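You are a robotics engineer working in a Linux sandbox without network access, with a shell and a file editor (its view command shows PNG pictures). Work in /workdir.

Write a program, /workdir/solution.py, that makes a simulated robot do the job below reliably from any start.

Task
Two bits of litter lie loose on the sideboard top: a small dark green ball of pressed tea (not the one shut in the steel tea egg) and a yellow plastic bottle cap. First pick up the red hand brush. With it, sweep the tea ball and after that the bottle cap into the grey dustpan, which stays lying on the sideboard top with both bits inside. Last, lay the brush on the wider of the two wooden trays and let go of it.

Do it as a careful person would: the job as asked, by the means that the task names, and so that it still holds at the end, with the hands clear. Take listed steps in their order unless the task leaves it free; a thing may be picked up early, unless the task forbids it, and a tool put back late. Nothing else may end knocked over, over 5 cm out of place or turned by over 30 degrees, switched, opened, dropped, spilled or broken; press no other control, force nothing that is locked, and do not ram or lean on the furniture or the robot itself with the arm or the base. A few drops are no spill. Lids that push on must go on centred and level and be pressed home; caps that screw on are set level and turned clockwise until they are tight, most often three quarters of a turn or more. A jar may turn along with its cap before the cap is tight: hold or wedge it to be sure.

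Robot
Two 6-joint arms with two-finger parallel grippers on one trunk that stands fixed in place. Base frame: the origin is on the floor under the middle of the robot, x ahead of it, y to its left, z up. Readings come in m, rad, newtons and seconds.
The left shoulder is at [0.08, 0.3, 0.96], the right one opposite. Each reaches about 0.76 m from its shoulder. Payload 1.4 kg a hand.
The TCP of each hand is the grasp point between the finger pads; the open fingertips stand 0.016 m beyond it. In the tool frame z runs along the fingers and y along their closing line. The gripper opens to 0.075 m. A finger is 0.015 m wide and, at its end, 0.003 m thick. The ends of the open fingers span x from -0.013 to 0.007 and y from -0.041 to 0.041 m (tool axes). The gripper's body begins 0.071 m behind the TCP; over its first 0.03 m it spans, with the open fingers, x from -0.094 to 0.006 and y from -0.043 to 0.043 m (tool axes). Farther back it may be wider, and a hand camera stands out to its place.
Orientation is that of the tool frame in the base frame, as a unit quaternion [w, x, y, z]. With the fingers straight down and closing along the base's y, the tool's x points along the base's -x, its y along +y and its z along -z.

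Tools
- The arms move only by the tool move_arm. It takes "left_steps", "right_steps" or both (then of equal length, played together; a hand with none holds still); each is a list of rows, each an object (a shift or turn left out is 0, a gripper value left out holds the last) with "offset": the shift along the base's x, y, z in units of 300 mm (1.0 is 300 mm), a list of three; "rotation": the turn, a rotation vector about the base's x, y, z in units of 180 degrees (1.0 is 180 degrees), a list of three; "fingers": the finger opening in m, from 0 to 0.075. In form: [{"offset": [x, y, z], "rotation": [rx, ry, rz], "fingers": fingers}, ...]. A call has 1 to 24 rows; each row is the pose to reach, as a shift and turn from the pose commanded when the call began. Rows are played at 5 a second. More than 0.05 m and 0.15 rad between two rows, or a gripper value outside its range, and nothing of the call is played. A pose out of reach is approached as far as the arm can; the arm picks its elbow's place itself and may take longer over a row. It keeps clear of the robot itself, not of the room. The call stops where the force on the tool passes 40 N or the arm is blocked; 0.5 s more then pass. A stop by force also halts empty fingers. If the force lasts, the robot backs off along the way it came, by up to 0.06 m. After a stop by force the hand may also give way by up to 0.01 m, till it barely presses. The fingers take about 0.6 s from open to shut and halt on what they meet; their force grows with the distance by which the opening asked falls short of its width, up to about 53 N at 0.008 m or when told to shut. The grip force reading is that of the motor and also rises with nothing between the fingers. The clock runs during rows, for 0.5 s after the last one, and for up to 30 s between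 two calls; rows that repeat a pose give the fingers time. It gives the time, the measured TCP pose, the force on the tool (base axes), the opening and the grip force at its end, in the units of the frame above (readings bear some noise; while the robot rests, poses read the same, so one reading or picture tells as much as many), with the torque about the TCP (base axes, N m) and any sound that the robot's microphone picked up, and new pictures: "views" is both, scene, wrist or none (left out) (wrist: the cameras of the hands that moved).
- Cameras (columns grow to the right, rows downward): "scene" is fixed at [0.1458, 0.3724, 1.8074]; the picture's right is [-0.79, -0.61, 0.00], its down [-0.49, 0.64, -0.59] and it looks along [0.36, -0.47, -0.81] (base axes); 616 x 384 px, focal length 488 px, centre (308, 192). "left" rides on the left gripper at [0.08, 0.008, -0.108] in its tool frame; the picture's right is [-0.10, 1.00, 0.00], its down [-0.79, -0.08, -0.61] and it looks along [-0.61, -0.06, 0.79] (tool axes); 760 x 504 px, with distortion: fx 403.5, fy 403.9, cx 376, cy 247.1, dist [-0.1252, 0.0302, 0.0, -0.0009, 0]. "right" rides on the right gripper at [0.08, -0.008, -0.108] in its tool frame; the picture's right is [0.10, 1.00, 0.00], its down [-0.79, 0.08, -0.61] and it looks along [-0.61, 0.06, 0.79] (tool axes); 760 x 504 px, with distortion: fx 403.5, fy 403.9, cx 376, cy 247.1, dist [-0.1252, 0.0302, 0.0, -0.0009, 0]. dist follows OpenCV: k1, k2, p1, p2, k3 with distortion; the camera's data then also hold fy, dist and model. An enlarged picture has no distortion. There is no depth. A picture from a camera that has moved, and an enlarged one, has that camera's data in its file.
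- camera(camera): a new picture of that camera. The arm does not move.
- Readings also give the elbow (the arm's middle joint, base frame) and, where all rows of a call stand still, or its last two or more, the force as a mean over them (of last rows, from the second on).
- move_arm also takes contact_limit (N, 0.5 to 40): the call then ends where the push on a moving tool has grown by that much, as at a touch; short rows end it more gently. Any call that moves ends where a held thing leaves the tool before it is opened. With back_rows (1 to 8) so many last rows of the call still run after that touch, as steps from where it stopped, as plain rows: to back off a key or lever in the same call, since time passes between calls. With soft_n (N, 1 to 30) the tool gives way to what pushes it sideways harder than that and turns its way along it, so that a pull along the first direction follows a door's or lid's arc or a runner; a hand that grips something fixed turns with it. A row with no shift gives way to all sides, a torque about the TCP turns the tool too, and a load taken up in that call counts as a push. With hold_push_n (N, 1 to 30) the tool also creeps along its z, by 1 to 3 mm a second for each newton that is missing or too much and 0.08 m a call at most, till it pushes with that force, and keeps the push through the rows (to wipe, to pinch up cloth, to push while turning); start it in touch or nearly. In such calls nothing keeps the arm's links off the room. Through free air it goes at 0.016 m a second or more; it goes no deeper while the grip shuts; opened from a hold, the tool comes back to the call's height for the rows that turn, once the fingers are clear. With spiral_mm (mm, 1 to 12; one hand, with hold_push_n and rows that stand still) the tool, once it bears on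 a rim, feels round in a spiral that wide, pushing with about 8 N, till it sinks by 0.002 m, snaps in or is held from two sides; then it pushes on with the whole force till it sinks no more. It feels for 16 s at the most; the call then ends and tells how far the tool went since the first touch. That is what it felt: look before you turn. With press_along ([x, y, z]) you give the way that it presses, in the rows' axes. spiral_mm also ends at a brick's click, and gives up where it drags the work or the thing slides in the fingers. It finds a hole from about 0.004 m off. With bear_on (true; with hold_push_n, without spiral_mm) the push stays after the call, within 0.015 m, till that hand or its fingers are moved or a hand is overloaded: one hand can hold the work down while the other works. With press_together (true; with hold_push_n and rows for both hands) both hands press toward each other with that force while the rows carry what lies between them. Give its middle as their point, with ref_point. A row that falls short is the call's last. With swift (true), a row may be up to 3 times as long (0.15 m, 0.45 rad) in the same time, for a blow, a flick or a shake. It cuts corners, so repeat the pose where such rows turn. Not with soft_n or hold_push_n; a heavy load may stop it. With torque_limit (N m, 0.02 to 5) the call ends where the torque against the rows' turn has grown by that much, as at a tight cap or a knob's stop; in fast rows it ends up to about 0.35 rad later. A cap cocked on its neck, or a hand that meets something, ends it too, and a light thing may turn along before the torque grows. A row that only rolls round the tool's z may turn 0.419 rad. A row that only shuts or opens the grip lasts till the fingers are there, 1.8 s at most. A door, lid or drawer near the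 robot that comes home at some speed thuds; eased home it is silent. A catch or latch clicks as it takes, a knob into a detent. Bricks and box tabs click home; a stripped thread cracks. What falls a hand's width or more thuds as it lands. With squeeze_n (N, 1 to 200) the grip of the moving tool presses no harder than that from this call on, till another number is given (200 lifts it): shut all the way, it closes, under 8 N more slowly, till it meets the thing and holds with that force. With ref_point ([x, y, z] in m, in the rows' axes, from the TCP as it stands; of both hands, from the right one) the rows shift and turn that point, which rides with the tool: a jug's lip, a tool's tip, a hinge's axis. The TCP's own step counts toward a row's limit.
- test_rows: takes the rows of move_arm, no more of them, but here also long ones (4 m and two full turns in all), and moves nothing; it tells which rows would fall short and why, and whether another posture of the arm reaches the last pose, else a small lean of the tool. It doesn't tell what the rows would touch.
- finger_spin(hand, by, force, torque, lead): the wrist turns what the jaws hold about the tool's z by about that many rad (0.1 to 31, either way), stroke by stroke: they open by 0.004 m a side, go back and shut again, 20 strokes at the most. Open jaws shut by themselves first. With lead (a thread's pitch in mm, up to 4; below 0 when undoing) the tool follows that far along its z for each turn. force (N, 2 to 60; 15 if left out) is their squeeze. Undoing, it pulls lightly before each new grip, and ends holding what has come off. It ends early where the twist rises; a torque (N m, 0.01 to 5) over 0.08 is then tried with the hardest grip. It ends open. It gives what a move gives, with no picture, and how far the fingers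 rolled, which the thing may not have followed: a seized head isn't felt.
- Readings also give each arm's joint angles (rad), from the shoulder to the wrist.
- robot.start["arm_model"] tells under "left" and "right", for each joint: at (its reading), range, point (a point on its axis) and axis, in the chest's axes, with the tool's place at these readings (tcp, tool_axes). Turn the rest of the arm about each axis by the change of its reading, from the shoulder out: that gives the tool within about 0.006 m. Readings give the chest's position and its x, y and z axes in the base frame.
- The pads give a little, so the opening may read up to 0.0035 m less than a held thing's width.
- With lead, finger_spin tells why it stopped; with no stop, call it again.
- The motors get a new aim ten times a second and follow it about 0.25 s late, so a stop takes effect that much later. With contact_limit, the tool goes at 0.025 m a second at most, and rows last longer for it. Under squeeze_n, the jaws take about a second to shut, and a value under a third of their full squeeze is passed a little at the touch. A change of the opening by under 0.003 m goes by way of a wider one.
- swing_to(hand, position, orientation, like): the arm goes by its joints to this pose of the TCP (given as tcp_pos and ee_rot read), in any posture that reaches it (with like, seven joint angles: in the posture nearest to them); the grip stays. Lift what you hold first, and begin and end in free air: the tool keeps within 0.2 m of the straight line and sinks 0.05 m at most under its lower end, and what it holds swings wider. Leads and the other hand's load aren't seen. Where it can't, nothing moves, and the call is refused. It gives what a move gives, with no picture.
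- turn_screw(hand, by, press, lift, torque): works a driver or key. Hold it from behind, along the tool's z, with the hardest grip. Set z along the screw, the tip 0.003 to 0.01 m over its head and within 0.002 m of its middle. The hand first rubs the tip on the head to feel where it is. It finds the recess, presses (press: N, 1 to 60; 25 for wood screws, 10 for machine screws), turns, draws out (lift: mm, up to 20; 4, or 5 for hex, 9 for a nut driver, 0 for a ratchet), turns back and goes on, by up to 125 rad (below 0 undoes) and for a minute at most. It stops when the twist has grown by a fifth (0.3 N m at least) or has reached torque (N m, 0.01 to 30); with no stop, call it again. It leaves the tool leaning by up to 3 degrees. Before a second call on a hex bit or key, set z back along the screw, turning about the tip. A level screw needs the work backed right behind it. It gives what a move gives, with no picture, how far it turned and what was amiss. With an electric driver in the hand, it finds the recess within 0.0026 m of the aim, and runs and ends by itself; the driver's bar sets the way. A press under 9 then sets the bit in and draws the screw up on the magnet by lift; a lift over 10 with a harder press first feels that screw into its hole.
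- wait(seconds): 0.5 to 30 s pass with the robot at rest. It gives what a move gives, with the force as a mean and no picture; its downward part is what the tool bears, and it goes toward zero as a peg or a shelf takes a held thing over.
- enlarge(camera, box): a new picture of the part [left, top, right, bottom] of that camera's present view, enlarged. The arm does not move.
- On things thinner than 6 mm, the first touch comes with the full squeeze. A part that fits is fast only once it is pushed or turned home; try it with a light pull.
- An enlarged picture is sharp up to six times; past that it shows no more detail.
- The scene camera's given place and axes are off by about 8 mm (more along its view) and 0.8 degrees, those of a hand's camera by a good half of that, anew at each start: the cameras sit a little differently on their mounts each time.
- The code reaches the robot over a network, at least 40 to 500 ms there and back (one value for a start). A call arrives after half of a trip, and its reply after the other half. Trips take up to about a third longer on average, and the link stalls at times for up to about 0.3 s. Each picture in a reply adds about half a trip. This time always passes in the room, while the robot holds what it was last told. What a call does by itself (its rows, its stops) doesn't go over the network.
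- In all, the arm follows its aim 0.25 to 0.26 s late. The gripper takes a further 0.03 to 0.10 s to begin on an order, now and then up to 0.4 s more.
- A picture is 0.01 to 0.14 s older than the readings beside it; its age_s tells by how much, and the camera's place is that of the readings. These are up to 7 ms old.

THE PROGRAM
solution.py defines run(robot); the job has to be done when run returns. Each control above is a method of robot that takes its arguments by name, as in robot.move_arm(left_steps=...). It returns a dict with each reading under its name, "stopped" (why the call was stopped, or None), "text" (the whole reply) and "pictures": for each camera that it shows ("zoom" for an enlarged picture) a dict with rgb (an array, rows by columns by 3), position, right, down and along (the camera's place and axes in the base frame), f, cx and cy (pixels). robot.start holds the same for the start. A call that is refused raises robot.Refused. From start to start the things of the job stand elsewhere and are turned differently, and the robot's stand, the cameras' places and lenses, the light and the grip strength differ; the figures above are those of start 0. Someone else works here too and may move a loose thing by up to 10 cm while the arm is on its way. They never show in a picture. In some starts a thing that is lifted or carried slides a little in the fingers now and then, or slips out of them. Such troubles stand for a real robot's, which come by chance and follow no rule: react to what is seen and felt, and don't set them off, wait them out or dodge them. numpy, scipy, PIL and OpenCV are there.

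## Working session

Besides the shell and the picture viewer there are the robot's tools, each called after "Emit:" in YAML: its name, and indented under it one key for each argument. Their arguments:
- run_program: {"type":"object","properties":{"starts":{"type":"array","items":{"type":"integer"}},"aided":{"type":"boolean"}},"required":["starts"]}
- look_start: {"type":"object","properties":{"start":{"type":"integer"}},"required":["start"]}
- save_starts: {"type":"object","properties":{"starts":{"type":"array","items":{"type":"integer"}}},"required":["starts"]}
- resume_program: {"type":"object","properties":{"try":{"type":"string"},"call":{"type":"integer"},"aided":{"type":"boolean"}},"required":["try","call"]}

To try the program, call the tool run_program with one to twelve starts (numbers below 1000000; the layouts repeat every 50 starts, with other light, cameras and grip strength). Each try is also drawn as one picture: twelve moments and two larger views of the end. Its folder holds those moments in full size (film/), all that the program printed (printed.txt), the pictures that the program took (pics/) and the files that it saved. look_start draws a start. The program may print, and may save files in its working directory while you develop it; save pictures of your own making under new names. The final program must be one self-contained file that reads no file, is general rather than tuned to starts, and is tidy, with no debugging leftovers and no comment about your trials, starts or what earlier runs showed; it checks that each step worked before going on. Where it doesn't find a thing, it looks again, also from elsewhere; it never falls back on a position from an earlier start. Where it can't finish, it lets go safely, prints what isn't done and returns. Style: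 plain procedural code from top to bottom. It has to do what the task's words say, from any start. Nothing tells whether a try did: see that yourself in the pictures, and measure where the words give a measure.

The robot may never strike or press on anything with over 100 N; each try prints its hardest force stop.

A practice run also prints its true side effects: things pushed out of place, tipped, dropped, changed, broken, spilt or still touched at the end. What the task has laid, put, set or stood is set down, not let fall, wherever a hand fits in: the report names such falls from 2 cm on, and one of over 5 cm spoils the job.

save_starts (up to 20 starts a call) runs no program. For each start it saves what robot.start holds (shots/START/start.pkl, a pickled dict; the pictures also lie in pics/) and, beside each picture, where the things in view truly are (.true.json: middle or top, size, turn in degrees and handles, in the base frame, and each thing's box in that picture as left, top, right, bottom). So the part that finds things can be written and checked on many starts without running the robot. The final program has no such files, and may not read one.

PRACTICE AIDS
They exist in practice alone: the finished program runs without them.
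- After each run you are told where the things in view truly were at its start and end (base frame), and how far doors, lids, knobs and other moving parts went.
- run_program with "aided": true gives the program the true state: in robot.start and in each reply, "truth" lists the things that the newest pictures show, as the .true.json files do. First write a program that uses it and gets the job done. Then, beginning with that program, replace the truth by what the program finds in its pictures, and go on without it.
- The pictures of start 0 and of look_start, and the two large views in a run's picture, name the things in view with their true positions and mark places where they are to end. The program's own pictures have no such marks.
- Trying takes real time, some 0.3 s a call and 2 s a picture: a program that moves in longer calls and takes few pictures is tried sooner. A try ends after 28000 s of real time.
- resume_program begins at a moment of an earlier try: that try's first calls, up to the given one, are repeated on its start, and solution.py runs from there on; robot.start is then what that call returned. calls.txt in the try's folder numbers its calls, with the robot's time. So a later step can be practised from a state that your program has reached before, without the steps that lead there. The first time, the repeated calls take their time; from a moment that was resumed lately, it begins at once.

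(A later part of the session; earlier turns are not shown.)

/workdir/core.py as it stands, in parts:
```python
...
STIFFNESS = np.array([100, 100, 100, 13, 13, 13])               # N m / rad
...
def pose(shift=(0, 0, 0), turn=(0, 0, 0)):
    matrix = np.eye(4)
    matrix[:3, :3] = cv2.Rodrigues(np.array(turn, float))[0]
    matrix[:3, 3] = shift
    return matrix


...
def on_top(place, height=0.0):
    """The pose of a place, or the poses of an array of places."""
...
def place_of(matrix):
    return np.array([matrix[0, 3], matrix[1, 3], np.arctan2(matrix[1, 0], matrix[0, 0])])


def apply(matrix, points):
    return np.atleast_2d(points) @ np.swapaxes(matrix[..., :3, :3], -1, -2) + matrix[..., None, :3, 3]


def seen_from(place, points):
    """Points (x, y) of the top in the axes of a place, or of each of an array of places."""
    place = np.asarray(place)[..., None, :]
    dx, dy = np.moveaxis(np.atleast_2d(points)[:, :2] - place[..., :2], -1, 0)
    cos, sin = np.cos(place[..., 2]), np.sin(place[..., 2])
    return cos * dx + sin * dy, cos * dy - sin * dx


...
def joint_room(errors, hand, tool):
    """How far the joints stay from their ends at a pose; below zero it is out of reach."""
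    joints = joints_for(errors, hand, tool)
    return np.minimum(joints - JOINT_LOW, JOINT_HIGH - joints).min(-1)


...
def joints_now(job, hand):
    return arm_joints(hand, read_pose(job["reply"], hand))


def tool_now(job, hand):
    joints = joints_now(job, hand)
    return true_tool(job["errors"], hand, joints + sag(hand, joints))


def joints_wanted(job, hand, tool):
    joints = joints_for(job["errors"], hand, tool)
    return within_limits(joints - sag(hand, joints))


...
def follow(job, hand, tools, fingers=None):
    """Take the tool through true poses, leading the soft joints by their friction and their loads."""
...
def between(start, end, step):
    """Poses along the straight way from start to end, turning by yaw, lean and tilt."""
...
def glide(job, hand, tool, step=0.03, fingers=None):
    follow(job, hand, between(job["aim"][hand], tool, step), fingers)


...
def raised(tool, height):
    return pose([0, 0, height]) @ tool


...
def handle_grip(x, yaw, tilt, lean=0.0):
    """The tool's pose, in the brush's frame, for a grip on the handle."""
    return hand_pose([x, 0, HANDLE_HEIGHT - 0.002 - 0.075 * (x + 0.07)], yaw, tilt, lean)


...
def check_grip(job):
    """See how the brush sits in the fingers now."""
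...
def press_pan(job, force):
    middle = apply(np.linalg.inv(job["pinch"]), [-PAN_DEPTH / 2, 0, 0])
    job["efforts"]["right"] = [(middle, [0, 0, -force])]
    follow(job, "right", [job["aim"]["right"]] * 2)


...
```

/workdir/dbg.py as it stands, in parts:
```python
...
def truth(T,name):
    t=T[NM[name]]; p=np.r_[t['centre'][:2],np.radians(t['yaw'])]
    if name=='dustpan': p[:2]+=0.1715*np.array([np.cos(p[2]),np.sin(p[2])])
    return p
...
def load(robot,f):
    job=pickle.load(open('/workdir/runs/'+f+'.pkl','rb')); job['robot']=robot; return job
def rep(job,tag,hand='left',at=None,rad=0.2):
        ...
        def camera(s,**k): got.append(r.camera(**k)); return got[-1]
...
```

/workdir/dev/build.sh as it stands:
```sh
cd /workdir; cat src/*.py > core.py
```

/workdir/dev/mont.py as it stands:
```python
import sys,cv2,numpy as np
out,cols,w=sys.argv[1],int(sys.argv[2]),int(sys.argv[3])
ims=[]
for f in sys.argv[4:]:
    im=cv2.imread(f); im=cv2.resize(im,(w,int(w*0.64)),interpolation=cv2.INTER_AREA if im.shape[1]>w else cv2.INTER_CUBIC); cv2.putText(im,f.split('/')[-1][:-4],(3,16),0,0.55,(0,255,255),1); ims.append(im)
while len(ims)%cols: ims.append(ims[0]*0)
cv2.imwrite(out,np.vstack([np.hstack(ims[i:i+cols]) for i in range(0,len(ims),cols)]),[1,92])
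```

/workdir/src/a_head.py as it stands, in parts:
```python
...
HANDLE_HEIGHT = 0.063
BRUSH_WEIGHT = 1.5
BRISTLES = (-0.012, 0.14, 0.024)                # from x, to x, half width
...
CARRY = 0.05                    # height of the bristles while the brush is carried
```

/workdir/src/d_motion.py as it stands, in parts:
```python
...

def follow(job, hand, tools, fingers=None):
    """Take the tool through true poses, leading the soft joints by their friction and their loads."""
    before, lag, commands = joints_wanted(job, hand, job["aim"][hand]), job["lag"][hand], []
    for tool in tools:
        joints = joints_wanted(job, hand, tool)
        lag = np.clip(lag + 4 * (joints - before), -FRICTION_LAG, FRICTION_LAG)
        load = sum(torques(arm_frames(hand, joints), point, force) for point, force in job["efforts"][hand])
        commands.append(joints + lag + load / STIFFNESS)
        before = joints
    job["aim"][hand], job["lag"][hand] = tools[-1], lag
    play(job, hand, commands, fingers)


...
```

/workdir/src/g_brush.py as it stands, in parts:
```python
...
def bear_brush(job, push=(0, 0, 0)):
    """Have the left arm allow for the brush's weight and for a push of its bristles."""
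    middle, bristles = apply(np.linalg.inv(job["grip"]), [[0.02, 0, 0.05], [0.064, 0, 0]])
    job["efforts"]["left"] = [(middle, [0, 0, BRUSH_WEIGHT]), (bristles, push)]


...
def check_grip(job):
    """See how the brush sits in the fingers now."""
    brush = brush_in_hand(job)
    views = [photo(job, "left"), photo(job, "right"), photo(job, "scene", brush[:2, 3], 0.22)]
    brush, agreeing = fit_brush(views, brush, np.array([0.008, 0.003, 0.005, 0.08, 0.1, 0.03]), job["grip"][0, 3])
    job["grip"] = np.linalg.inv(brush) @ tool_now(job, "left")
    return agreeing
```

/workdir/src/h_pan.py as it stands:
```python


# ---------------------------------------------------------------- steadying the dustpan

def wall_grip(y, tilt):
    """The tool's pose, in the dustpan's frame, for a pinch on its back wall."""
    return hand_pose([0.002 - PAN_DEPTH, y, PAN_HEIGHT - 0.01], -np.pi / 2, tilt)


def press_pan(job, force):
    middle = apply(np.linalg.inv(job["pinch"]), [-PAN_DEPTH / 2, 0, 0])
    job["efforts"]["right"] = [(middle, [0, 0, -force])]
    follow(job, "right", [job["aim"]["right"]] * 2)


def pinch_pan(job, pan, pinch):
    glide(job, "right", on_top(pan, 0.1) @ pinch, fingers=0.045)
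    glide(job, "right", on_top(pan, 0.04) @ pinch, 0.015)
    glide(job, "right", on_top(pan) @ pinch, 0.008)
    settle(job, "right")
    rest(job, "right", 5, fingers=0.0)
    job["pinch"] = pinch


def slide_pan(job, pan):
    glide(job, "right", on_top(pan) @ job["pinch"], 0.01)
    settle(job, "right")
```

View /workdir/dev/a.jpg

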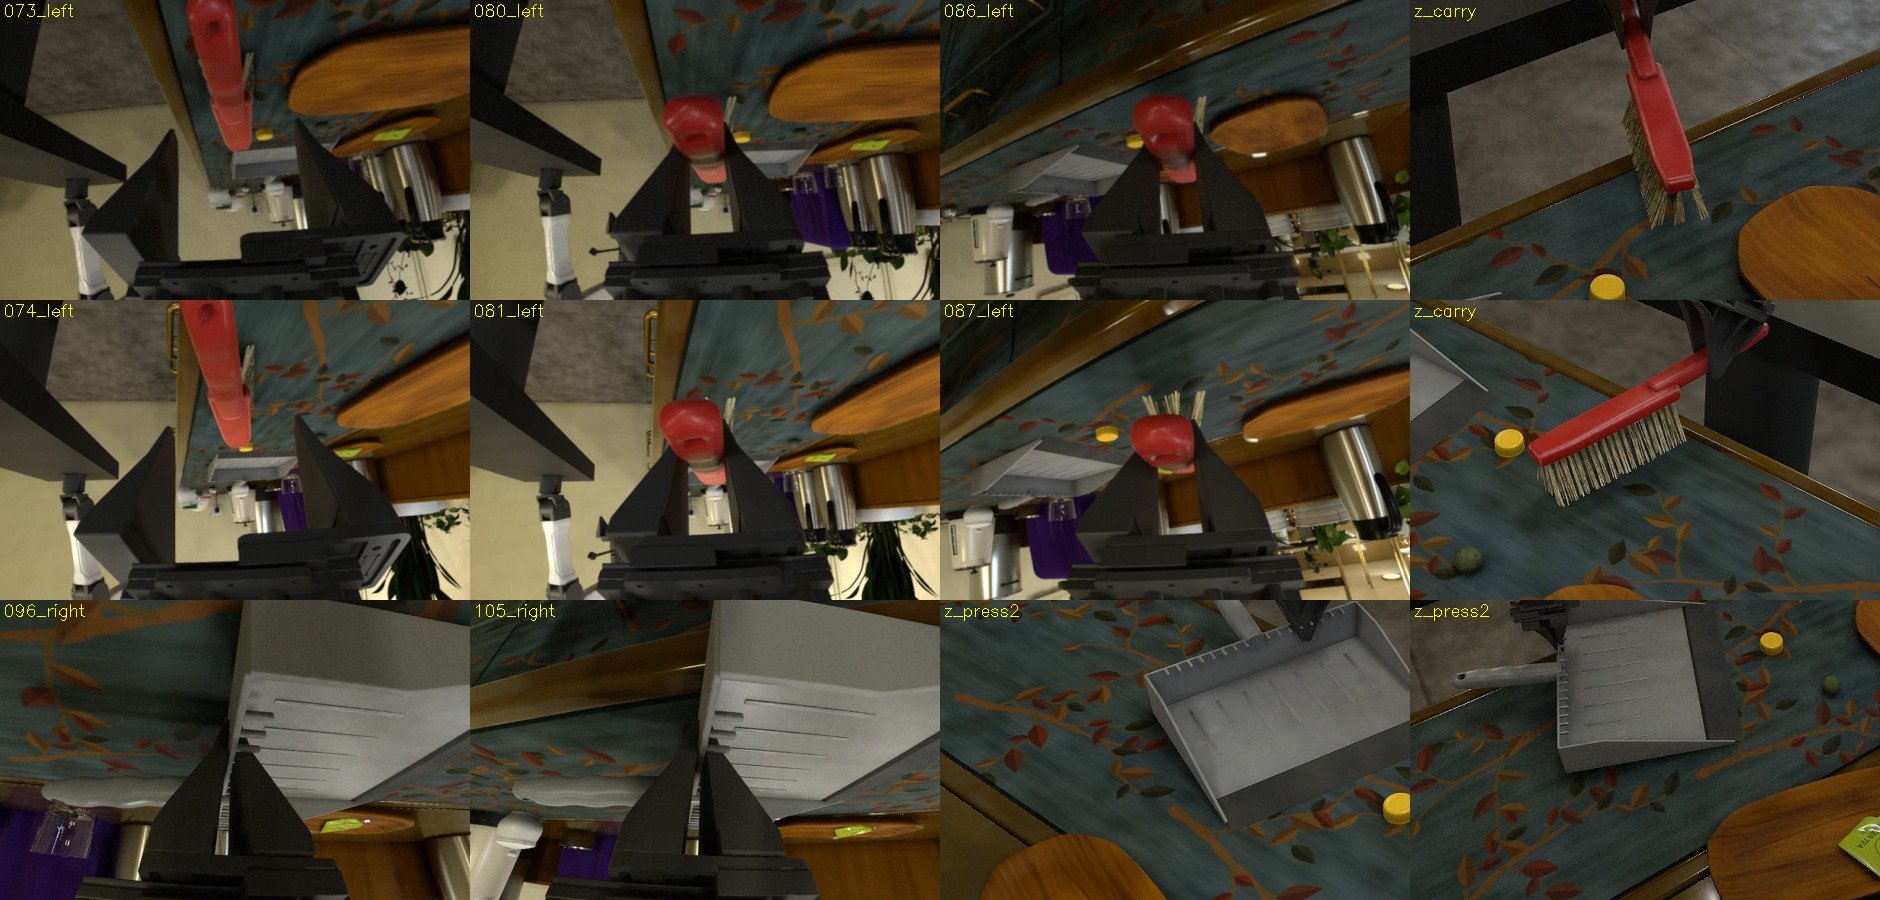

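```bash
cd /workdir
sed -i 's/^BRUSH_WEIGHT = 1.5/BRUSH_WEIGHT = 2.2/' src/a_head.py; sed -i 's/0.005, 0.08, 0.1, 0.03/0.005, 0.01, 0.1, 0.02/' src/g_brush.py; sed -i 's/0.002 - PAN_DEPTH/-PAN_DEPTH/' src/h_pan.py; bash dev/build.sh
cat > exp.py <<'EOF'
from dbg import *
def trial(robot,f,roll=0,press=1.5,s=0.064,stops=(0.065,),step=0.006,h=0,pitch=0):
    job=load(robot,f+'/j3'); P=place_of(tool_now(job,'right')@np.linalg.inv(job['pinch']))
    x,y=seen_from(P,job['cap']); x,y=x[0],y[0]
    def at(depth,z=0,r=roll): return on_top(P,z+abs(np.sin(r))*0.02)@pose([-depth,y,0],[0,0,-np.pi/2])@pose(turn=[r,0,0])@pose(turn=[0,pitch,0])@pose([-s,0,0])@job['grip']
    bear_brush(job); c=apply(on_top(P),[-.02,y,0])[0]
    glide(job,'left',at(-x-0.06,CARRY)); glide(job,'left',at(-x-0.06,h),0.008)
    bear_brush(job,[0,0,-press]); follow(job,'left',[job['aim']['left']]*2); rep(job,'down',at=c,rad=.12)
    print('room',joint_room(job['errors'],'left',at(0.07))*100)
    for k,d in enumerate(stops):
        d=np.atleast_1d(d); glide(job,'left',at(d[0],*(d[1:] if len(d)>1 else [h])),step); rep(job,'%d_%d'%(k,d[0]*1e3),at=c,rad=.09 if k<len(stops)-1 else .2)
    return job
EOF
cat > solution.py <<'EOF'
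import sys; sys.path.insert(0,'/workdir')
from exp import *
def run(robot): trial(robot,'016_start4',stops=(-.06,-.04,-.025,-.01,.005,.02,.035,.05,.07))
EOF
```

```text
(no output)
```

Emit:
resume_program:
  try: "016_start4"
  call: 85
  aided: true

```text
start 4: the program ran to its end; ended at 160 s after 22 calls; force stops 0; side effects: dustpan was pushed out of place; dustpan is still touched; hand brush is still touched; picture: runs/017_start4/film.png
truly, at the start (base frame, m): hand brush middle [0.41, 0.305, 0.889], turned -73.0 degrees; pressed tea nugget middle [0.664, 0.056, 0.859], turned -97.0 degrees; dustpan middle [0.59, -0.258, 0.882], turned 90.0 degrees; lid middle [0.52, -0.02, 0.856], turned -90.0 degrees; wide wooden tray middle [0.705, 0.292, 0.859], turned -98.0 degrees; middle left sideboard drawer middle [0.537, -0.289, 0.715], slid to 0.0 (shut 0.0, open 0.32); narrow wooden tray middle [0.802, -0.107, 0.859], turned -105.0 degrees
truly, at the end (base frame, m): hand brush middle [0.428, -0.101, 0.898], turned -17.0 degrees; pressed tea nugget middle [0.664, 0.056, 0.859], turned -97.0 degrees; dustpan middle [0.459, -0.251, 0.882], turned 70.0 degrees; lid middle [0.494, -0.101, 0.87], turned -84.0 degrees; wide wooden tray middle [0.705, 0.292, 0.859], turned -98.0 degrees; middle left sideboard drawer middle [0.537, -0.289, 0.715], slid to 0.0 (shut 0.0, open 0.32); far left sideboard drawer middle [0.537, 0.194, 0.715], slid to 0.0 (shut 0.0, open 0.32); narrow wooden tray middle [0.802, -0.107, 0.859], turned -105.0 degrees
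truly, parts that move: middle left sideboard drawer slides from 0 (shut) to 320 (open) mm: 0 at the start, 0 to 0 on the way, 0 at the end; far left sideboard drawer slides from 0 (shut) to 320 (open) mm: 0 at the start, 0 to 0 on the way, 0 at the end
down    ush 131 85 f-6 y-20 t9 | cap 66 21 f0 y-90 t0 | all 187 -87 f0 y-97 t0 | pan 0.518 -0.090 y70 t0 f0/64 dq [ 1.  4.  4. -9. -2.  4.] w21.7
room 82.22998116061717
0_-60   ush 71 89 f-6 y-19 t10 | cap 53 22 f0 y-90 t0 | all 187 -87 f0 y-97 t0 | pan 0.518 -0.090 y70 t0 f0/64 dq [ 0.  1.  0. 19. 14.  3.] w21.7
1_-40   ush 51 87 f-6 y-19 t10 | cap 34 21 f0 y-90 t0 | all 187 -87 f0 y-97 t0 | pan 0.518 -0.090 y70 t0 f0/64 dq [  0.   6. -10.  27.  15.   1.] w21.7
2_-25   ush 36 87 f-6 y-19 t10 | cap 18 21 f0 y-90 t0 | all 187 -87 f0 y-97 t0 | pan 0.518 -0.090 y70 t0 f0/64 dq [ 2.  2. -5. 24.  8.  3.] w21.7
3_-10   ush 28 87 f-7 y-18 t11 | cap 15 21 f0 y-90 t0 | all 187 -87 f0 y-97 t0 | pan 0.518 -0.090 y70 t0 f0/64 dq [ 7.  2. -3. 29. 24.  0.] w21.7
4_5     ush 21 86 f-7 y-17 t12 | cap 15 20 f0 y-92 t2 | all 187 -87 f0 y-97 t0 | pan 0.518 -0.090 y70 t0 f0/64 dq [12.  5. -5. 39. 42. -2.] w21.7
5_20    ush 12 82 f-7 y-17 t12 | cap 13 19 f0 y-96 t9 | all 187 -87 f0 y-97 t0 | pan 0.518 -0.090 y70 t0 f0/64 dq [19.  6. -3. 37. 50. -1.] w21.7
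6_35    ush -1 83 f-6 y-16 t12 | cap 9 19 f-2 y-95 t30 | all 187 -87 f0 y-97 t0 | pan 0.518 -0.090 y70 t0 f0/64 dq [ 15. -11.  17.  20.  60.  -1.] w21.7
7_50    ush -19 80 f-4 y-17 t12 | cap 1 19 f-3 y-86 t63 | all 187 -87 f0 y-97 t0 | pan 0.518 -0.090 y70 t0 f0/64 dq [14. -8.  8. 16. 59.  5.] w21.7
8_70    ush -41 80 f-2 y-17 t13 | cap -18 18 f1 y-84 t65 | all 187 -87 f0 y-97 t0 | pan 0.518 -0.090 y70 t0 f0/64 dq [ 9. -7. -3. 33. 70.  1.] w21.7
```

```bash
cd /workdir/runs/017_start4; python ../../dev/mont.py ../../dev/a.jpg 3 560 z_down.png z_[1-8]*.png
```

```text
(no output)
```

View /workdir/dev/a.jpg

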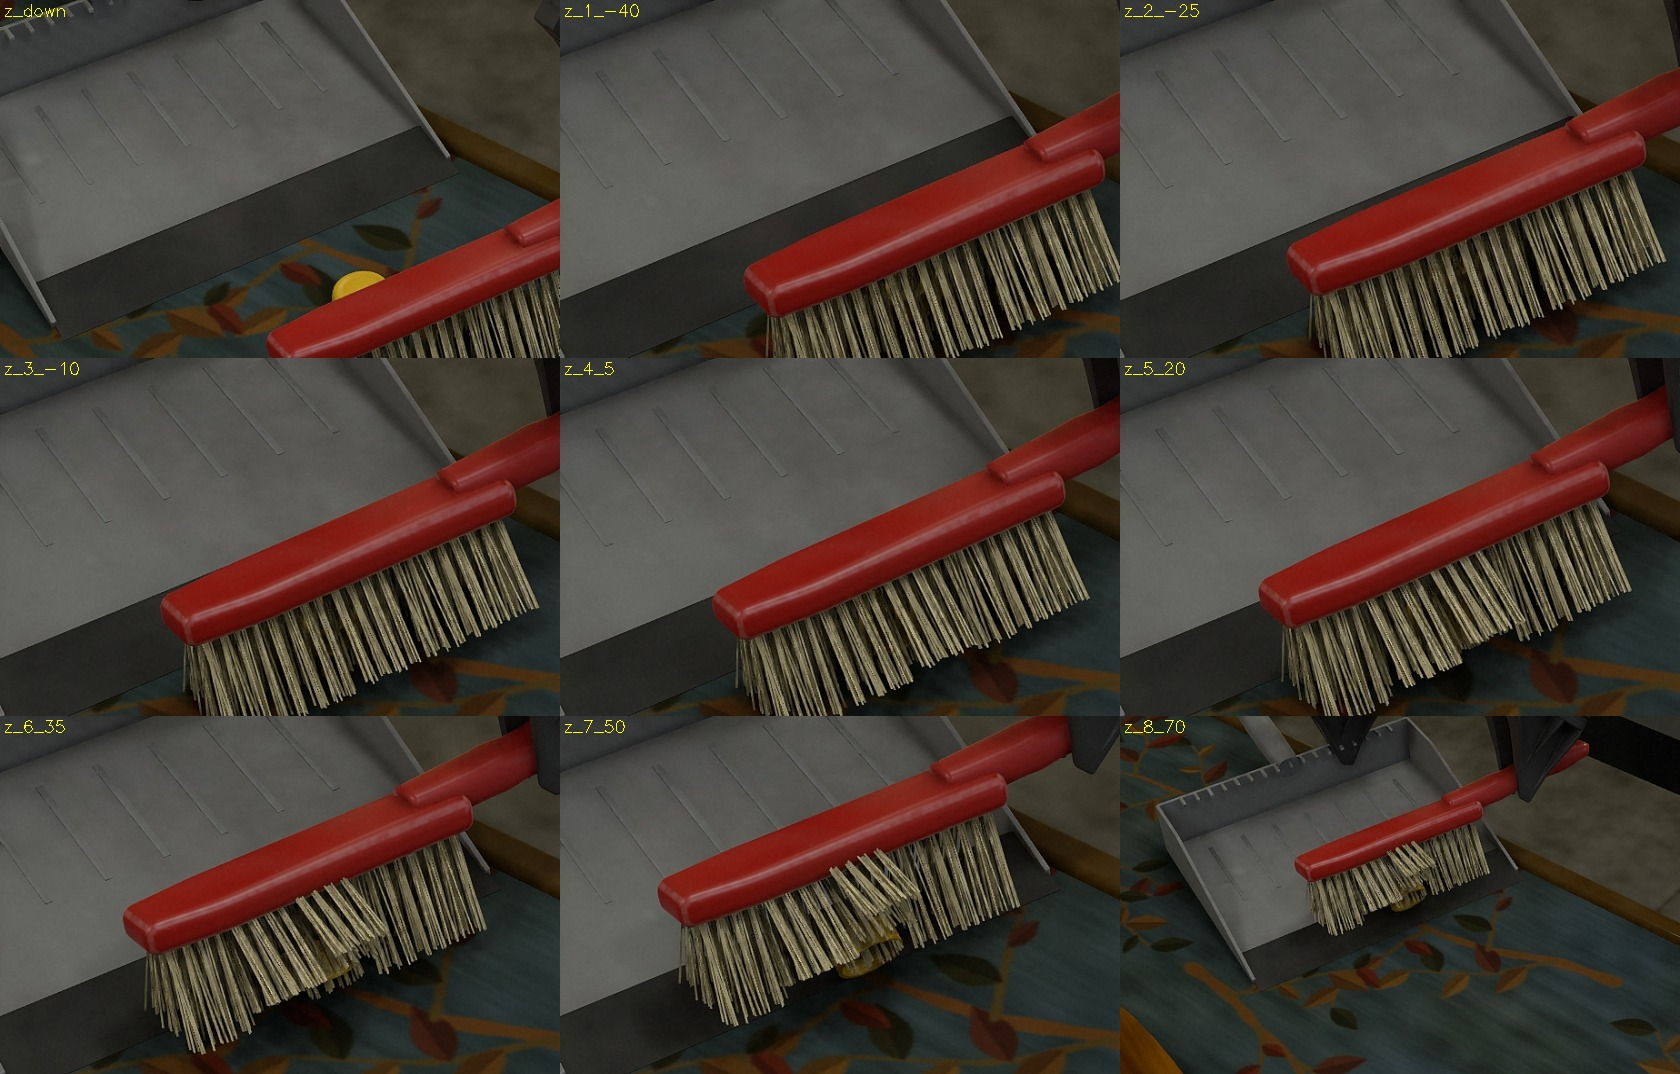

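```bash
cd /workdir
python - <<'EOF'
s=open('exp.py').read()
s=s.replace("    x,y=seen_from","    job['grip']=handle_grip(-0.075,0,0.65); check_grip(job)\n    x,y=seen_from")
s=s.replace("; rep(job,'down',at=c,rad=.12)\n    print('room',joint_room(job['errors'],'left',at(0.07))*100)","")
s+='''
def pop():
    import fcntl
    with open('/workdir/queue.txt','r+') as f:
        fcntl.flock(f,fcntl.LOCK_EX); L=f.read().strip().split('\\n'); f.seek(0); f.truncate(); f.write('\\n'.join(L[1:]))
    print(L[0]); return eval('dict(%s)'%L[0])
'''
open('exp.py','w').write(s)
EOF
cat > queue.txt <<'EOF'
roll=-0.3,stops=(-.04,-.02,0,.02,.04,.07)
roll=0,stops=(.09,),step=0.008
roll=0,stops=(.08,),step=0.025
roll=-0.2,stops=(.07,),step=0.025
EOF
cat > solution.py <<'EOF'
import sys; sys.path.insert(0,'/workdir')
from exp import *
def run(robot): trial(robot,'016_start4',**pop())
EOF
```

```text
(no output)
```

Emit:
resume_program:
  try: "016_start4"
  call: 85
  aided: true

```text
start 4: the program ran to its end; ended at 158 s after 18 calls; force stops 0; side effects: dustpan was pushed out of place; dustpan is still touched; hand brush is still touched; picture: runs/018_start4/film.png
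truly, at the start (base frame, m): hand brush middle [0.41, 0.305, 0.889], turned -73.0 degrees; pressed tea nugget middle [0.664, 0.056, 0.859], turned -97.0 degrees; dustpan middle [0.59, -0.258, 0.882], turned 90.0 degrees; lid middle [0.52, -0.02, 0.856], turned -90.0 degrees; wide wooden tray middle [0.705, 0.292, 0.859], turned -98.0 degrees; middle left sideboard drawer middle [0.537, -0.289, 0.715], slid to 0.0 (shut 0.0, open 0.32); narrow wooden tray middle [0.802, -0.107, 0.859], turned -105.0 degrees
truly, at the end (base frame, m): hand brush middle [0.446, -0.066, 0.892], turned -11.0 degrees; pressed tea nugget middle [0.664, 0.056, 0.859], turned -97.0 degrees; dustpan middle [0.458, -0.254, 0.882], turned 69.0 degrees; lid middle [0.507, -0.077, 0.863], turned -97.0 degrees; wide wooden tray middle [0.705, 0.292, 0.859], turned -98.0 degrees; middle left sideboard drawer middle [0.537, -0.289, 0.715], slid to 0.0 (shut 0.0, open 0.32); far left sideboard drawer middle [0.537, 0.194, 0.715], slid to 0.0 (shut 0.0, open 0.32); narrow wooden tray middle [0.802, -0.107, 0.859], turned -105.0 degrees; torn wrapper scrap middle [0.809, -0.045, 0.86], its own corners [[0.812, -0.057, 0.858], [0.793, -0.049, 0.858], [0.805, -0.042, 0.861], [0.822, -0.032, 0.858]], 100% lying open
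truly, parts that move: middle left sideboard drawer slides from 0 (shut) to 320 (open) mm: 0 at the start, 0 to 0 on the way, 0 at the end; far left sideboard drawer slides from 0 (shut) to 320 (open) mm: 0 at the start, 0 to 0 on the way, 0 at the end
roll=-0.3,stops=(-.04,-.02,0,.02,.04,.07)
0_-40   ush 61 88 f-4 y-18 t16 | cap 26 22 f0 y-95 t0 | all 187 -87 f0 y-97 t0 | pan 0.518 -0.090 y70 t0 f0/64 dq [ 6. -0.  4. 14.  5.  2.] w21.7
1_-20   ush 42 87 f-4 y-18 t16 | cap 15 21 f0 y-97 t0 | all 187 -87 f0 y-97 t0 | pan 0.518 -0.090 y70 t0 f0/64 dq [ 6.  4. -5. 22.  7. -0.] w21.7
2_0     ush 31 85 f-5 y-16 t14 | cap 15 22 f0 y-98 t3 | all 187 -87 f0 y-97 t0 | pan 0.518 -0.090 y70 t0 f0/64 dq [ 9.  2. -4. 28. 36. -1.] w21.7
3_20    ush 21 84 f-6 y-15 t13 | cap 14 21 f-1 y-97 t10 | all 187 -87 f0 y-97 t0 | pan 0.518 -0.090 y70 t0 f0/64 dq [11. -4.  1. 35. 67. -6.] w21.7
4_40    ush 11 80 f-5 y-13 t12 | cap 13 19 f-1 y-97 t16 | all 188 -87 f0 y-97 t0 | pan 0.518 -0.091 y70 t0 f0/64 dq [20. -4. -1. 43. 85. -5.] w21.7
5_70    ush 0 78 f-6 y-11 t10 | cap 11 17 f-1 y-97 t26 | all 191 -81 f0 y-97 t0 | pan 0.519 -0.094 y69 t0 f0/64 dq [ 30.  -6.  -5.  64. 129.  -3.] w21.7
```

Emit:
resume_program:
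  try: "016_start4"
  call: 85
  aided: true

```text
start 4: the program ran to its end; ended at 151 s after 9 calls; force stops 0; side effects: dustpan was pushed out of place; dustpan is still touched; hand brush is still touched; picture: runs/019_start4/film.png
truly, at the start (base frame, m): hand brush middle [0.41, 0.305, 0.889], turned -73.0 degrees; pressed tea nugget middle [0.664, 0.056, 0.859], turned -97.0 degrees; dustpan middle [0.59, -0.258, 0.882], turned 90.0 degrees; lid middle [0.52, -0.02, 0.856], turned -90.0 degrees; wide wooden tray middle [0.705, 0.292, 0.859], turned -98.0 degrees; middle left sideboard drawer middle [0.537, -0.289, 0.715], slid to 0.0 (shut 0.0, open 0.32); narrow wooden tray middle [0.802, -0.107, 0.859], turned -105.0 degrees
truly, at the end (base frame, m): hand brush middle [0.413, -0.135, 0.894], turned -17.0 degrees; pressed tea nugget middle [0.664, 0.056, 0.859], turned -97.0 degrees; dustpan middle [0.458, -0.255, 0.882], turned 69.0 degrees; lid middle [0.511, -0.077, 0.857], turned 56.0 degrees; wide wooden tray middle [0.705, 0.292, 0.859], turned -98.0 degrees; middle left sideboard drawer middle [0.537, -0.289, 0.715], slid to 0.0 (shut 0.0, open 0.32); far left sideboard drawer middle [0.537, 0.194, 0.715], slid to 0.0 (shut 0.0, open 0.32); narrow wooden tray middle [0.802, -0.107, 0.859], turned -105.0 degrees
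truly, parts that move: middle left sideboard drawer slides from 0 (shut) to 320 (open) mm: 0 at the start, 0 to 0 on the way, 0 at the end; far left sideboard drawer slides from 0 (shut) to 320 (open) mm: 0 at the start, 0 to 0 on the way, 0 at the end
roll=0,stops=(.09,),step=0.008
0_90    ush -48 77 f1 y-14 t8 | cap -9 19 f1 y57 t102 | all 192 -80 f0 y-97 t0 | pan 0.519 -0.095 y69 t0 f0/64 dq [ 26.  -2. -12.  98. 150.  -6.] w21.7
```

Emit:
resume_program:
  try: "016_start4"
  call: 85
  aided: true

```text
start 4: the program ran to its end; ended at 147 s after 8 calls; force stops 0; side effects: dustpan was pushed out of place; dustpan is still touched; hand brush is still touched; picture: runs/020_start4/film.png
truly, at the start (base frame, m): hand brush middle [0.41, 0.305, 0.889], turned -73.0 degrees; pressed tea nugget middle [0.664, 0.056, 0.859], turned -97.0 degrees; dustpan middle [0.59, -0.258, 0.882], turned 90.0 degrees; lid middle [0.52, -0.02, 0.856], turned -90.0 degrees; wide wooden tray middle [0.705, 0.292, 0.859], turned -98.0 degrees; middle left sideboard drawer middle [0.537, -0.289, 0.715], slid to 0.0 (shut 0.0, open 0.32); narrow wooden tray middle [0.802, -0.107, 0.859], turned -105.0 degrees
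truly, at the end (base frame, m): hand brush middle [0.439, -0.083, 0.897], turned -11.0 degrees; pressed tea nugget middle [0.664, 0.056, 0.859], turned -97.0 degrees; dustpan middle [0.458, -0.253, 0.882], turned 70.0 degrees; lid middle [0.502, -0.081, 0.866], turned -91.0 degrees; wide wooden tray middle [0.705, 0.292, 0.859], turned -98.0 degrees; middle left sideboard drawer middle [0.537, -0.289, 0.715], slid to 0.0 (shut 0.0, open 0.32); far left sideboard drawer middle [0.537, 0.194, 0.715], slid to 0.0 (shut 0.0, open 0.32); narrow wooden tray middle [0.802, -0.107, 0.859], turned -105.0 degrees; torn wrapper scrap middle [0.809, -0.045, 0.86], its own corners [[0.812, -0.057, 0.858], [0.793, -0.049, 0.858], [0.805, -0.042, 0.861], [0.822, -0.032, 0.858]], 100% lying open
truly, parts that move: middle left sideboard drawer slides from 0 (shut) to 320 (open) mm: 0 at the start, 0 to 0 on the way, 0 at the end; far left sideboard drawer slides from 0 (shut) to 320 (open) mm: 0 at the start, 0 to 0 on the way, 0 at the end
roll=0,stops=(.08,),step=0.025
0_80    ush -15 76 f1 y-11 t9 | cap 7 17 f-2 y-91 t42 | all 189 -87 f0 y-97 t0 | pan 0.517 -0.092 y70 t0 f0/64 dq [ 34. -12.   6.  71. 151.  -1.] w21.7
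```

Emit:
resume_program:
  try: "016_start4"
  call: 85
  aided: true

```text
start 4: the program ran to its end; ended at 147 s after 8 calls; force stops 0; side effects: dustpan was pushed out of place; dustpan is still touched; hand brush is still touched; picture: runs/021_start4/film.png
truly, at the start (base frame, m): hand brush middle [0.41, 0.305, 0.889], turned -73.0 degrees; pressed tea nugget middle [0.664, 0.056, 0.859], turned -97.0 degrees; dustpan middle [0.59, -0.258, 0.882], turned 90.0 degrees; lid middle [0.52, -0.02, 0.856], turned -90.0 degrees; wide wooden tray middle [0.705, 0.292, 0.859], turned -98.0 degrees; middle left sideboard drawer middle [0.537, -0.289, 0.715], slid to 0.0 (shut 0.0, open 0.32); narrow wooden tray middle [0.802, -0.107, 0.859], turned -105.0 degrees
truly, at the end (base frame, m): hand brush middle [0.424, -0.107, 0.895], turned -17.0 degrees; pressed tea nugget middle [0.664, 0.056, 0.859], turned -97.0 degrees; dustpan middle [0.459, -0.251, 0.882], turned 70.0 degrees; lid middle [0.477, -0.157, 0.861], turned -94.0 degrees; wide wooden tray middle [0.705, 0.292, 0.859], turned -98.0 degrees; middle left sideboard drawer middle [0.537, -0.289, 0.715], slid to 0.0 (shut 0.0, open 0.32); far left sideboard drawer middle [0.537, 0.194, 0.715], slid to 0.0 (shut 0.0, open 0.32); narrow wooden tray middle [0.802, -0.107, 0.859], turned -105.0 degrees
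truly, parts that move: middle left sideboard drawer slides from 0 (shut) to 320 (open) mm: 0 at the start, 0 to 0 on the way, 0 at the end; far left sideboard drawer slides from 0 (shut) to 320 (open) mm: 0 at the start, 0 to 0 on the way, 0 at the end
roll=-0.2,stops=(.07,),step=0.025
0_70    ush -48 82 f-2 y-17 t9 | cap -73 15 f4 y-94 t0 | all 187 -87 f0 y-97 t0 | pan 0.518 -0.090 y70 t0 f0/64 dq [ 4. -7. -0. 12. 32.  2.] w21.7
```

```bash
cd /workdir; cat >> exp.py <<'EOF'
def truthnow(job,at=None):
    r=job['robot']; T=job['T']
    for cam in ('right','scene','left'):
        t={t['name']:t for t in r.camera(camera=cam)['truth']}; T.update(t)
        if 'lid' in t and 'dustpan' in t: break
    else: print('unseen')
    x,y=seen_from(truth(T,'dustpan'),T['lid']['centre']); return x[0],y[0],T['lid']['tilt']
def series(robot,f,sets,s=0.064):
    job=load(robot,f+'/j3'); job['grip']=handle_grip(-0.075,0,0.65); check_grip(job)
    x,y,t=truthnow(job)
    def at(depth,z=0,r=0): return on_top(P,z+abs(np.sin(r))*0.008)@pose([-depth,np.clip(y,-.03,.03),0],[0,0,-np.pi/2])@pose(turn=[r,0,0])@pose([-s,0,0])@job['grip']
    def up(): bear_brush(job); glide(job,'left',raised(job['aim']['left'],.045))
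    for S in sets:
        roll,step,lip,press,h=[S.get(k,d) for k,d in(('roll',-.2),('step',.025),('lip',0),('press',1.),('h',0))]
        job['efforts']['right']=[(apply(np.linalg.inv(job['pinch']),[0 if lip else -.11,0,0]),[0,0,-(lip or 3)])]; follow(job,'right',[job['aim']['right']])
        P=place_of(tool_now(job,'right')@np.linalg.inv(job['pinch']))
        glide(job,'left',at(-x-0.065,CARRY,roll),.04); glide(job,'left',at(-x-0.065,h,roll),0.012)
        bear_brush(job,[0,0,-press]); glide(job,'left',at(0.005,h,roll),step)
        dq=(joints_now(job,'left')-joints_wanted(job,'left',job['aim']['left']))*1e3
        x0=x; x,y,t=truthnow(job)
        print(S,'IN ' if x<0.003 and min(t,180-t)<20 else 'no ','%d>%d,%d t%d f%d dq5 %d pan%d'%(x0*1e3,x*1e3,y*1e3,t,job['T']['hand brush']['foot_top_z'][0]*1e3-850,dq[4],job['T']['dustpan']['foot_top_z'][1]*1e3-850),flush=True)
        glide(job,'left',at(-.045,h,roll),.012); up()
        d=min(max(-x,0)+.06,.13); glide(job,'left',at(d,CARRY)); glide(job,'left',at(d,.004),.012); bear_brush(job,[0,0,-1]); glide(job,'left',at(-.04),.012); glide(job,'left',at(-.025),.012); up()
        x,y,t=truthnow(job)
        if x<0.01 or abs(y)>.09: print('lost',x,y,t); break
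EOF
cat > solution.py <<'EOF'
import sys; sys.path.insert(0,'/workdir')
from exp import *
def run(robot): series(robot,'016_start4',[dict(roll=r,step=s,lip=l) for l in (0,4) for r in (-.35,-.2,0,.2) for s in (.012,.025,.039)])
EOF
```

```text
(no output)
```

Emit:
resume_program:
  try: "016_start4"
  call: 85
  aided: true

```text
start 4: the program ran to its end; ended at 581 s after 316 calls; force stops 0; side effects: dustpan was pushed out of place; dustpan is still touched; hand brush is still touched; picture: runs/022_start4/film.png
truly, at the start (base frame, m): hand brush middle [0.41, 0.305, 0.889], turned -73.0 degrees; pressed tea nugget middle [0.664, 0.056, 0.859], turned -97.0 degrees; dustpan middle [0.59, -0.258, 0.882], turned 90.0 degrees; lid middle [0.52, -0.02, 0.856], turned -90.0 degrees; wide wooden tray middle [0.705, 0.292, 0.859], turned -98.0 degrees; middle left sideboard drawer middle [0.537, -0.289, 0.715], slid to 0.0 (shut 0.0, open 0.32); narrow wooden tray middle [0.802, -0.107, 0.859], turned -105.0 degrees
truly, at the end (base frame, m): hand brush middle [0.472, -0.046, 0.909], turned -19.0 degrees; pressed tea nugget middle [0.633, -0.104, 0.859], turned -47.0 degrees; dustpan middle [0.455, -0.253, 0.882], turned 70.0 degrees; lid middle [0.574, 0.025, 0.856], turned -86.0 degrees; wide wooden tray middle [0.705, 0.292, 0.859], turned -98.0 degrees; middle left sideboard drawer middle [0.537, -0.289, 0.715], slid to 0.0 (shut 0.0, open 0.32); far left sideboard drawer middle [0.537, 0.194, 0.715], slid to 0.0 (shut 0.0, open 0.32); torn wrapper scrap middle [0.809, -0.045, 0.86], its own corners [[0.812, -0.057, 0.858], [0.793, -0.049, 0.858], [0.805, -0.042, 0.861], [0.822, -0.032, 0.858]], 100% lying open; narrow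 wooden tray middle [0.802, -0.107, 0.859], turned -105.0 degrees; empty tea wrapper middle [0.829, -0.081, 0.862], its own corners [[0.799, -0.069, 0.858], [0.806, -0.12, 0.862], [0.875, -0.102, 0.87], [0.859, -0.038, 0.861]], 100% lying open
truly, parts that move: middle left sideboard drawer slides from 0 (shut) to 320 (open) mm: 0 at the start, 0 to 0 on the way, 0 at the end; far left sideboard drawer slides from 0 (shut) to 320 (open) mm: 0 at the start, 0 to 0 on the way, 0 at the end
{'roll': -0.35, 'step': 0.012, 'lip': 0} no  66>14,19 t6 f-3 dq5 49 pan64
{'roll': -0.35, 'step': 0.025, 'lip': 0} no  64>13,20 t8 f-3 dq5 39 pan64
{'roll': -0.35, 'step': 0.039, 'lip': 0} IN  65>-27,14 t170 f-4 dq5 29 pan64
{'roll': -0.2, 'step': 0.012, 'lip': 0} no  60>16,10 t180 f-3 dq5 68 pan64
{'roll': -0.2, 'step': 0.025, 'lip': 0} no  63>14,10 t168 f-3 dq5 66 pan64
{'roll': -0.2, 'step': 0.039, 'lip': 0} no  60>13,3 t166 f-5 dq5 60 pan64
{'roll': 0, 'step': 0.012, 'lip': 0} no  61>15,5 t179 f-5 dq5 79 pan64
{'roll': 0, 'step': 0.025, 'lip': 0} no  60>13,3 t163 f-5 dq5 74 pan64
{'roll': 0, 'step': 0.039, 'lip': 0} no  62>11,5 t158 f-5 dq5 71 pan64
{'roll': 0.2, 'step': 0.012, 'lip': 0} no  63>15,8 t178 f-10 dq5 73 pan64
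{'roll': 0.2, 'step': 0.025, 'lip': 0} no  60>14,9 t174 f-9 dq5 72 pan64
{'roll': 0.2, 'step': 0.039, 'lip': 0} no  61>14,11 t173 f-9 dq5 68 pan64
{'roll': -0.35, 'step': 0.012, 'lip': 4} no  61>13,3 t168 f-3 dq5 69 pan64
{'roll': -0.35, 'step': 0.025, 'lip': 4} no  59>14,1 t172 f-4 dq5 75 pan64
{'roll': -0.35, 'step': 0.039, 'lip': 4} no  60>-12,-4 t55 f-4 dq5 62 pan64
{'roll': -0.2, 'step': 0.012, 'lip': 4} no  60>15,-7 t0 f-4 dq5 79 pan64
{'roll': -0.2, 'step': 0.025, 'lip': 4} no  58>159,-9 t0 f-4 dq5 31 pan64
{'roll': -0.2, 'step': 0.039, 'lip': 4} no  159>12,-14 t20 f-3 dq5 59 pan64
{'roll': 0, 'step': 0.012, 'lip': 4} no  63>15,-16 t5 f-4 dq5 78 pan64
{'roll': 0, 'step': 0.025, 'lip': 4} IN  61>-17,-36 t10 f-3 dq5 45 pan64
{'roll': 0, 'step': 0.039, 'lip': 4} no  61>10,-35 t28 f-5 dq5 67 pan64
{'roll': 0.2, 'step': 0.012, 'lip': 4} no  60>146,-24 t0 f-10 dq5 53 pan64
{'roll': 0.2, 'step': 0.025, 'lip': 4} no  146>15,-27 t5 f-9 dq5 70 pan64
{'roll': 0.2, 'step': 0.039, 'lip': 4} no  60>130,-16 t0 f-10 dq5 57 pan64
```

```bash
cd /workdir
python - <<'EOF'
s=open('exp.py').read()
s=s[:s.index('def series')]+'''
def series(robot,f,sets,s=0.07):
    job=load(robot,f+'/j3'); job['grip']=handle_grip(-0.075,0,0.65); check_grip(job)
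    x,y,t=truthnow(job)
    def at(depth,z=0,r=0): return on_top(P,z+abs(np.sin(r))*0.008)@pose([-depth,np.clip(y,-.03,.03),0],[0,0,-np.pi/2])@pose(turn=[r,0,0])@pose([-s,0,0])@job['grip']
    def up(): bear_brush(job); glide(job,'left',raised(job['aim']['left'],.06))
    for k,S in enumerate(sets):
        roll,step,way,trace=[S.get(k,d) for k,d in(('roll',0),('step',.008),('way',0),('trace',0))]
        P=place_of(tool_now(job,'right')@np.linalg.inv(job['pinch']))
        glide(job,'left',at(-x-0.05,.06,roll),.04); glide(job,'left',at(-x-0.05,0,roll),0.012)
        bear_brush(job,[0,0,-.7]); glide(job,'left',at(-0.045,0,roll),.012); out=''
        poses=[job['aim']['left']]
        for i,(d,z) in enumerate(way):
            poses+=between(poses[-1],at(d/1e3,z/1e3,roll),step)
            if trace or i==len(way)-1:
                follow(job,'left',poses[1:]+poses[-1:]*2); poses=poses[-1:]
                dq=(joints_now(job,'left')-joints_wanted(job,'left',job['aim']['left']))*1e3
                x,y1,t=truthnow(job); B=job['T']['hand brush']
                out+=' | c%d,%d t%d b%d f%d q%d'%(x*1e3,y1*1e3,t,seen_from(truth(job['T'],'dustpan'),B['centre'])[0][0]*1e3,B['foot_top_z'][0]*1e3-850,dq[4])
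        print(str(S).replace(' ','').replace("'",''),out,flush=True); y=y1
        up(); x,y,t=truthnow(job); print('    then %d,%d t%d'%(x*1e3,y*1e3,t))
        if x<-0.115 or abs(y)>.09 or k==len(sets)-1: break
        d=min(max(-x,0)+.05,.15); glide(job,'left',at(d,.06)); glide(job,'left',at(d,.004),.012); bear_brush(job,[0,0,-1]); glide(job,'left',at(-.03),.012); glide(job,'left',at(-.015),.012); up()
        x,y,t=truthnow(job)
        if x<0.01 or abs(y)>.09: print('lost',x,y,t); break
'''
open('exp.py','w').write(s)
EOF
cat > solution.py <<'EOF'
import sys; sys.path.insert(0,'/workdir')
from exp import *
W=[(-20,0),(-17,6),(-14,12),(-10,18),(-3,22),(7,22),(20,20),(35,20)]
def run(robot): series(robot,'016_start133',[dict(way=W,trace=1),dict(way=W,trace=1,roll=-.2),dict(way=W),dict(way=W,roll=-.2),dict(way=W,roll=-.2),dict(way=W)])
EOF
```

```text
(no output)
```

Emit:
resume_program:
  try: "016_start133"
  call: 86
  aided: true

```text
start 133: the program ran to its end; ended at 226 s after 84 calls; force stops 0; side effects: dustpan was pushed out of place; dustpan is still touched; hand brush is still touched; picture: runs/023_start133/film.png
truly, at the start (base frame, m): hand brush middle [0.492, 0.211, 0.889], turned -83.0 degrees; pressed tea nugget middle [0.674, 0.005, 0.859], turned 12.0 degrees; dustpan middle [0.64, -0.258, 0.882], turned 90.0 degrees; lid middle [0.57, -0.02, 0.856], turned -90.0 degrees; wide wooden tray middle [0.716, 0.183, 0.859], turned -172.0 degrees; middle left sideboard drawer middle [0.587, -0.289, 0.715], slid to 0.0 (shut 0.0, open 0.32); far left sideboard drawer middle [0.587, 0.194, 0.715], slid to 0.0 (shut 0.0, open 0.32)
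truly, at the end (base frame, m): hand brush middle [0.465, -0.032, 0.927], turned -20.0 degrees; pressed tea nugget middle [0.674, 0.005, 0.859], turned 12.0 degrees; dustpan middle [0.508, -0.25, 0.882], turned 69.0 degrees; lid middle [0.692, -0.085, 0.866], turned -2.0 degrees; wide wooden tray middle [0.716, 0.183, 0.859], turned -172.0 degrees; middle left sideboard drawer middle [0.587, -0.289, 0.715], slid to 0.0 (shut 0.0, open 0.32); far left sideboard drawer middle [0.587, 0.194, 0.715], slid to 0.0 (shut 0.0, open 0.32); narrow wooden tray middle [0.852, -0.107, 0.859], turned -105.0 degrees
truly, parts that move: middle left sideboard drawer slides from 0 (shut) to 320 (open) mm: 0 at the start, 0 to 0 on the way, 0 at the end; far left sideboard drawer slides from 0 (shut) to 320 (open) mm: 0 at the start, 0 to 0 on the way, 0 at the end
{way:[(-20,0),(-17,6),(-14,12),(-10,18),(-3,22),(7,22),(20,20),(35,20)],trace:1}  | c15,21 t0 b32 f-1 q29 | c15,23 t2 b32 f-1 q26 | c14,24 t11 b29 f4 q26 | c13,23 t15 b25 f6 q24 | c12,24 t22 b19 f9 q27 | c9,23 t35 b11 f15 q38 | c1,21 t65 b-3 f21 q42 | c-10,21 t87 b-25 f23 q28
    then -26,25 t170
{way:[(-20,0),(-17,6),(-14,12),(-10,18),(-3,22),(7,22),(20,20),(35,20)],trace:1,roll:-0.2}  | c15,26 t178 b38 f-3 q36 | c15,28 t177 b35 f-3 q37 | c15,30 t175 b34 f-3 q41 | c15,32 t174 b32 f-2 q43 | c15,33 t172 b29 f-2 q42 | c14,33 t170 b23 f-2 q53 | c12,31 t160 b14 f2 q66 | c4,30 t129 b-4 f12 q64
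    then 16,30 t180
{way:[(-20,0),(-17,6),(-14,12),(-10,18),(-3,22),(7,22),(20,20),(35,20)]}  | c2,32 t119 b-12 f13 q71
    then -65,49 t0
{way:[(-20,0),(-17,6),(-14,12),(-10,18),(-3,22),(7,22),(20,20),(35,20)],roll:-0.2}  | c12,50 t26 b2 f0 q89
    then -6,53 t81
lost 0.04848047308837352 -0.11264808680051051 90
```

```bash
cd /workdir
python - <<'EOF'
s=open('src/d_motion.py').read()
s=s.replace("def follow(job, hand, tools, fingers=None):","def follow(job, hand, tools, fingers=None, trim=0.0):").replace("joints + lag + load / STIFFNESS)","joints + lag + load / STIFFNESS + trim)")
s+='''

def creep(job, hand, tools):
    """Go through poses one by one, making up at each for what the joints missed at the last."""
    trim = np.zeros(6)
    for tool in tools:
        trim += 0.7 * (joints_wanted(job, hand, job["aim"][hand]) - joints_now(job, hand))
        trim = np.clip(trim, -3 / STIFFNESS, 3 / STIFFNESS)
        follow(job, hand, [tool], trim=trim)
'''
open('src/d_motion.py','w').write(s)
s=open('exp.py').read()
a=s.index("        poses=[job"); b=s.index("        print(str(S)")
s=s[:a]+'''        poses=[job['aim']['left']]
        for i,(d,z) in enumerate(way): poses+=between(poses[-1],at(d/1e3,z/1e3,roll),step)
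        def gen():
            nonlocal out,y1
            for i,p in enumerate(poses[1:]):
                yield p
                if trace or i==len(poses)-2:
                    dq=(joints_now(job,'left')-job['command']['left'])*1e3
                    x,y1,t=truthnow(job); B=job['T']['hand brush']
                    out+=' | c%d t%d b%d f%d q%d'%(x*1e3,t,seen_from(truth(job['T'],'dustpan'),B['centre'])[0][0]*1e3,B['foot_top_z'][0]*1e3-850,dq[4])
        y1=y
        if S.get('tip'):
            A=job['aim']['right']; job['efforts']['right']=[(apply(np.linalg.inv(job['pinch']),[0,0,0]),[0,0,-5])]
            glide(job,'right',A@np.linalg.inv(job['pinch'])@pose(turn=[0,S['tip'],0])@job['pinch'],.005)
        creep(job,'left',gen())
        if S.get('tip'): out+=' pan%d'%(job['T']['dustpan']['foot_top_z'][1]*1e3-850); glide(job,'left',at(-.05,0,roll),.012); job['aim']['right']=A; press_pan(job,3)
'''+s[b:]
s=s.replace("print('    then %d,%d t%d'","print(' then %d,%d t%d'").replace("out,flush=True)","out,end='')").replace("str(S)","str({k:v for k,v in S.items() if k!='way'})")
open('exp.py','w').write(s)
EOF
bash dev/build.sh
cat > solution.py <<'EOF'
import sys; sys.path.insert(0,'/workdir')
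from exp import *
W=[(-26,0),(-8,15),(5,19),(20,16),(45,8)]
def run(robot): series(robot,'016_start133',[dict(way=[(-20,0)],tip=.05),dict(way=W,trace=1),dict(way=W,trace=1),dict(way=W,trace=1,roll=-.2)]+[dict(way=W,roll=r) for r in (0,-.2,.15)*3])
EOF
```

```text
(no output)
```

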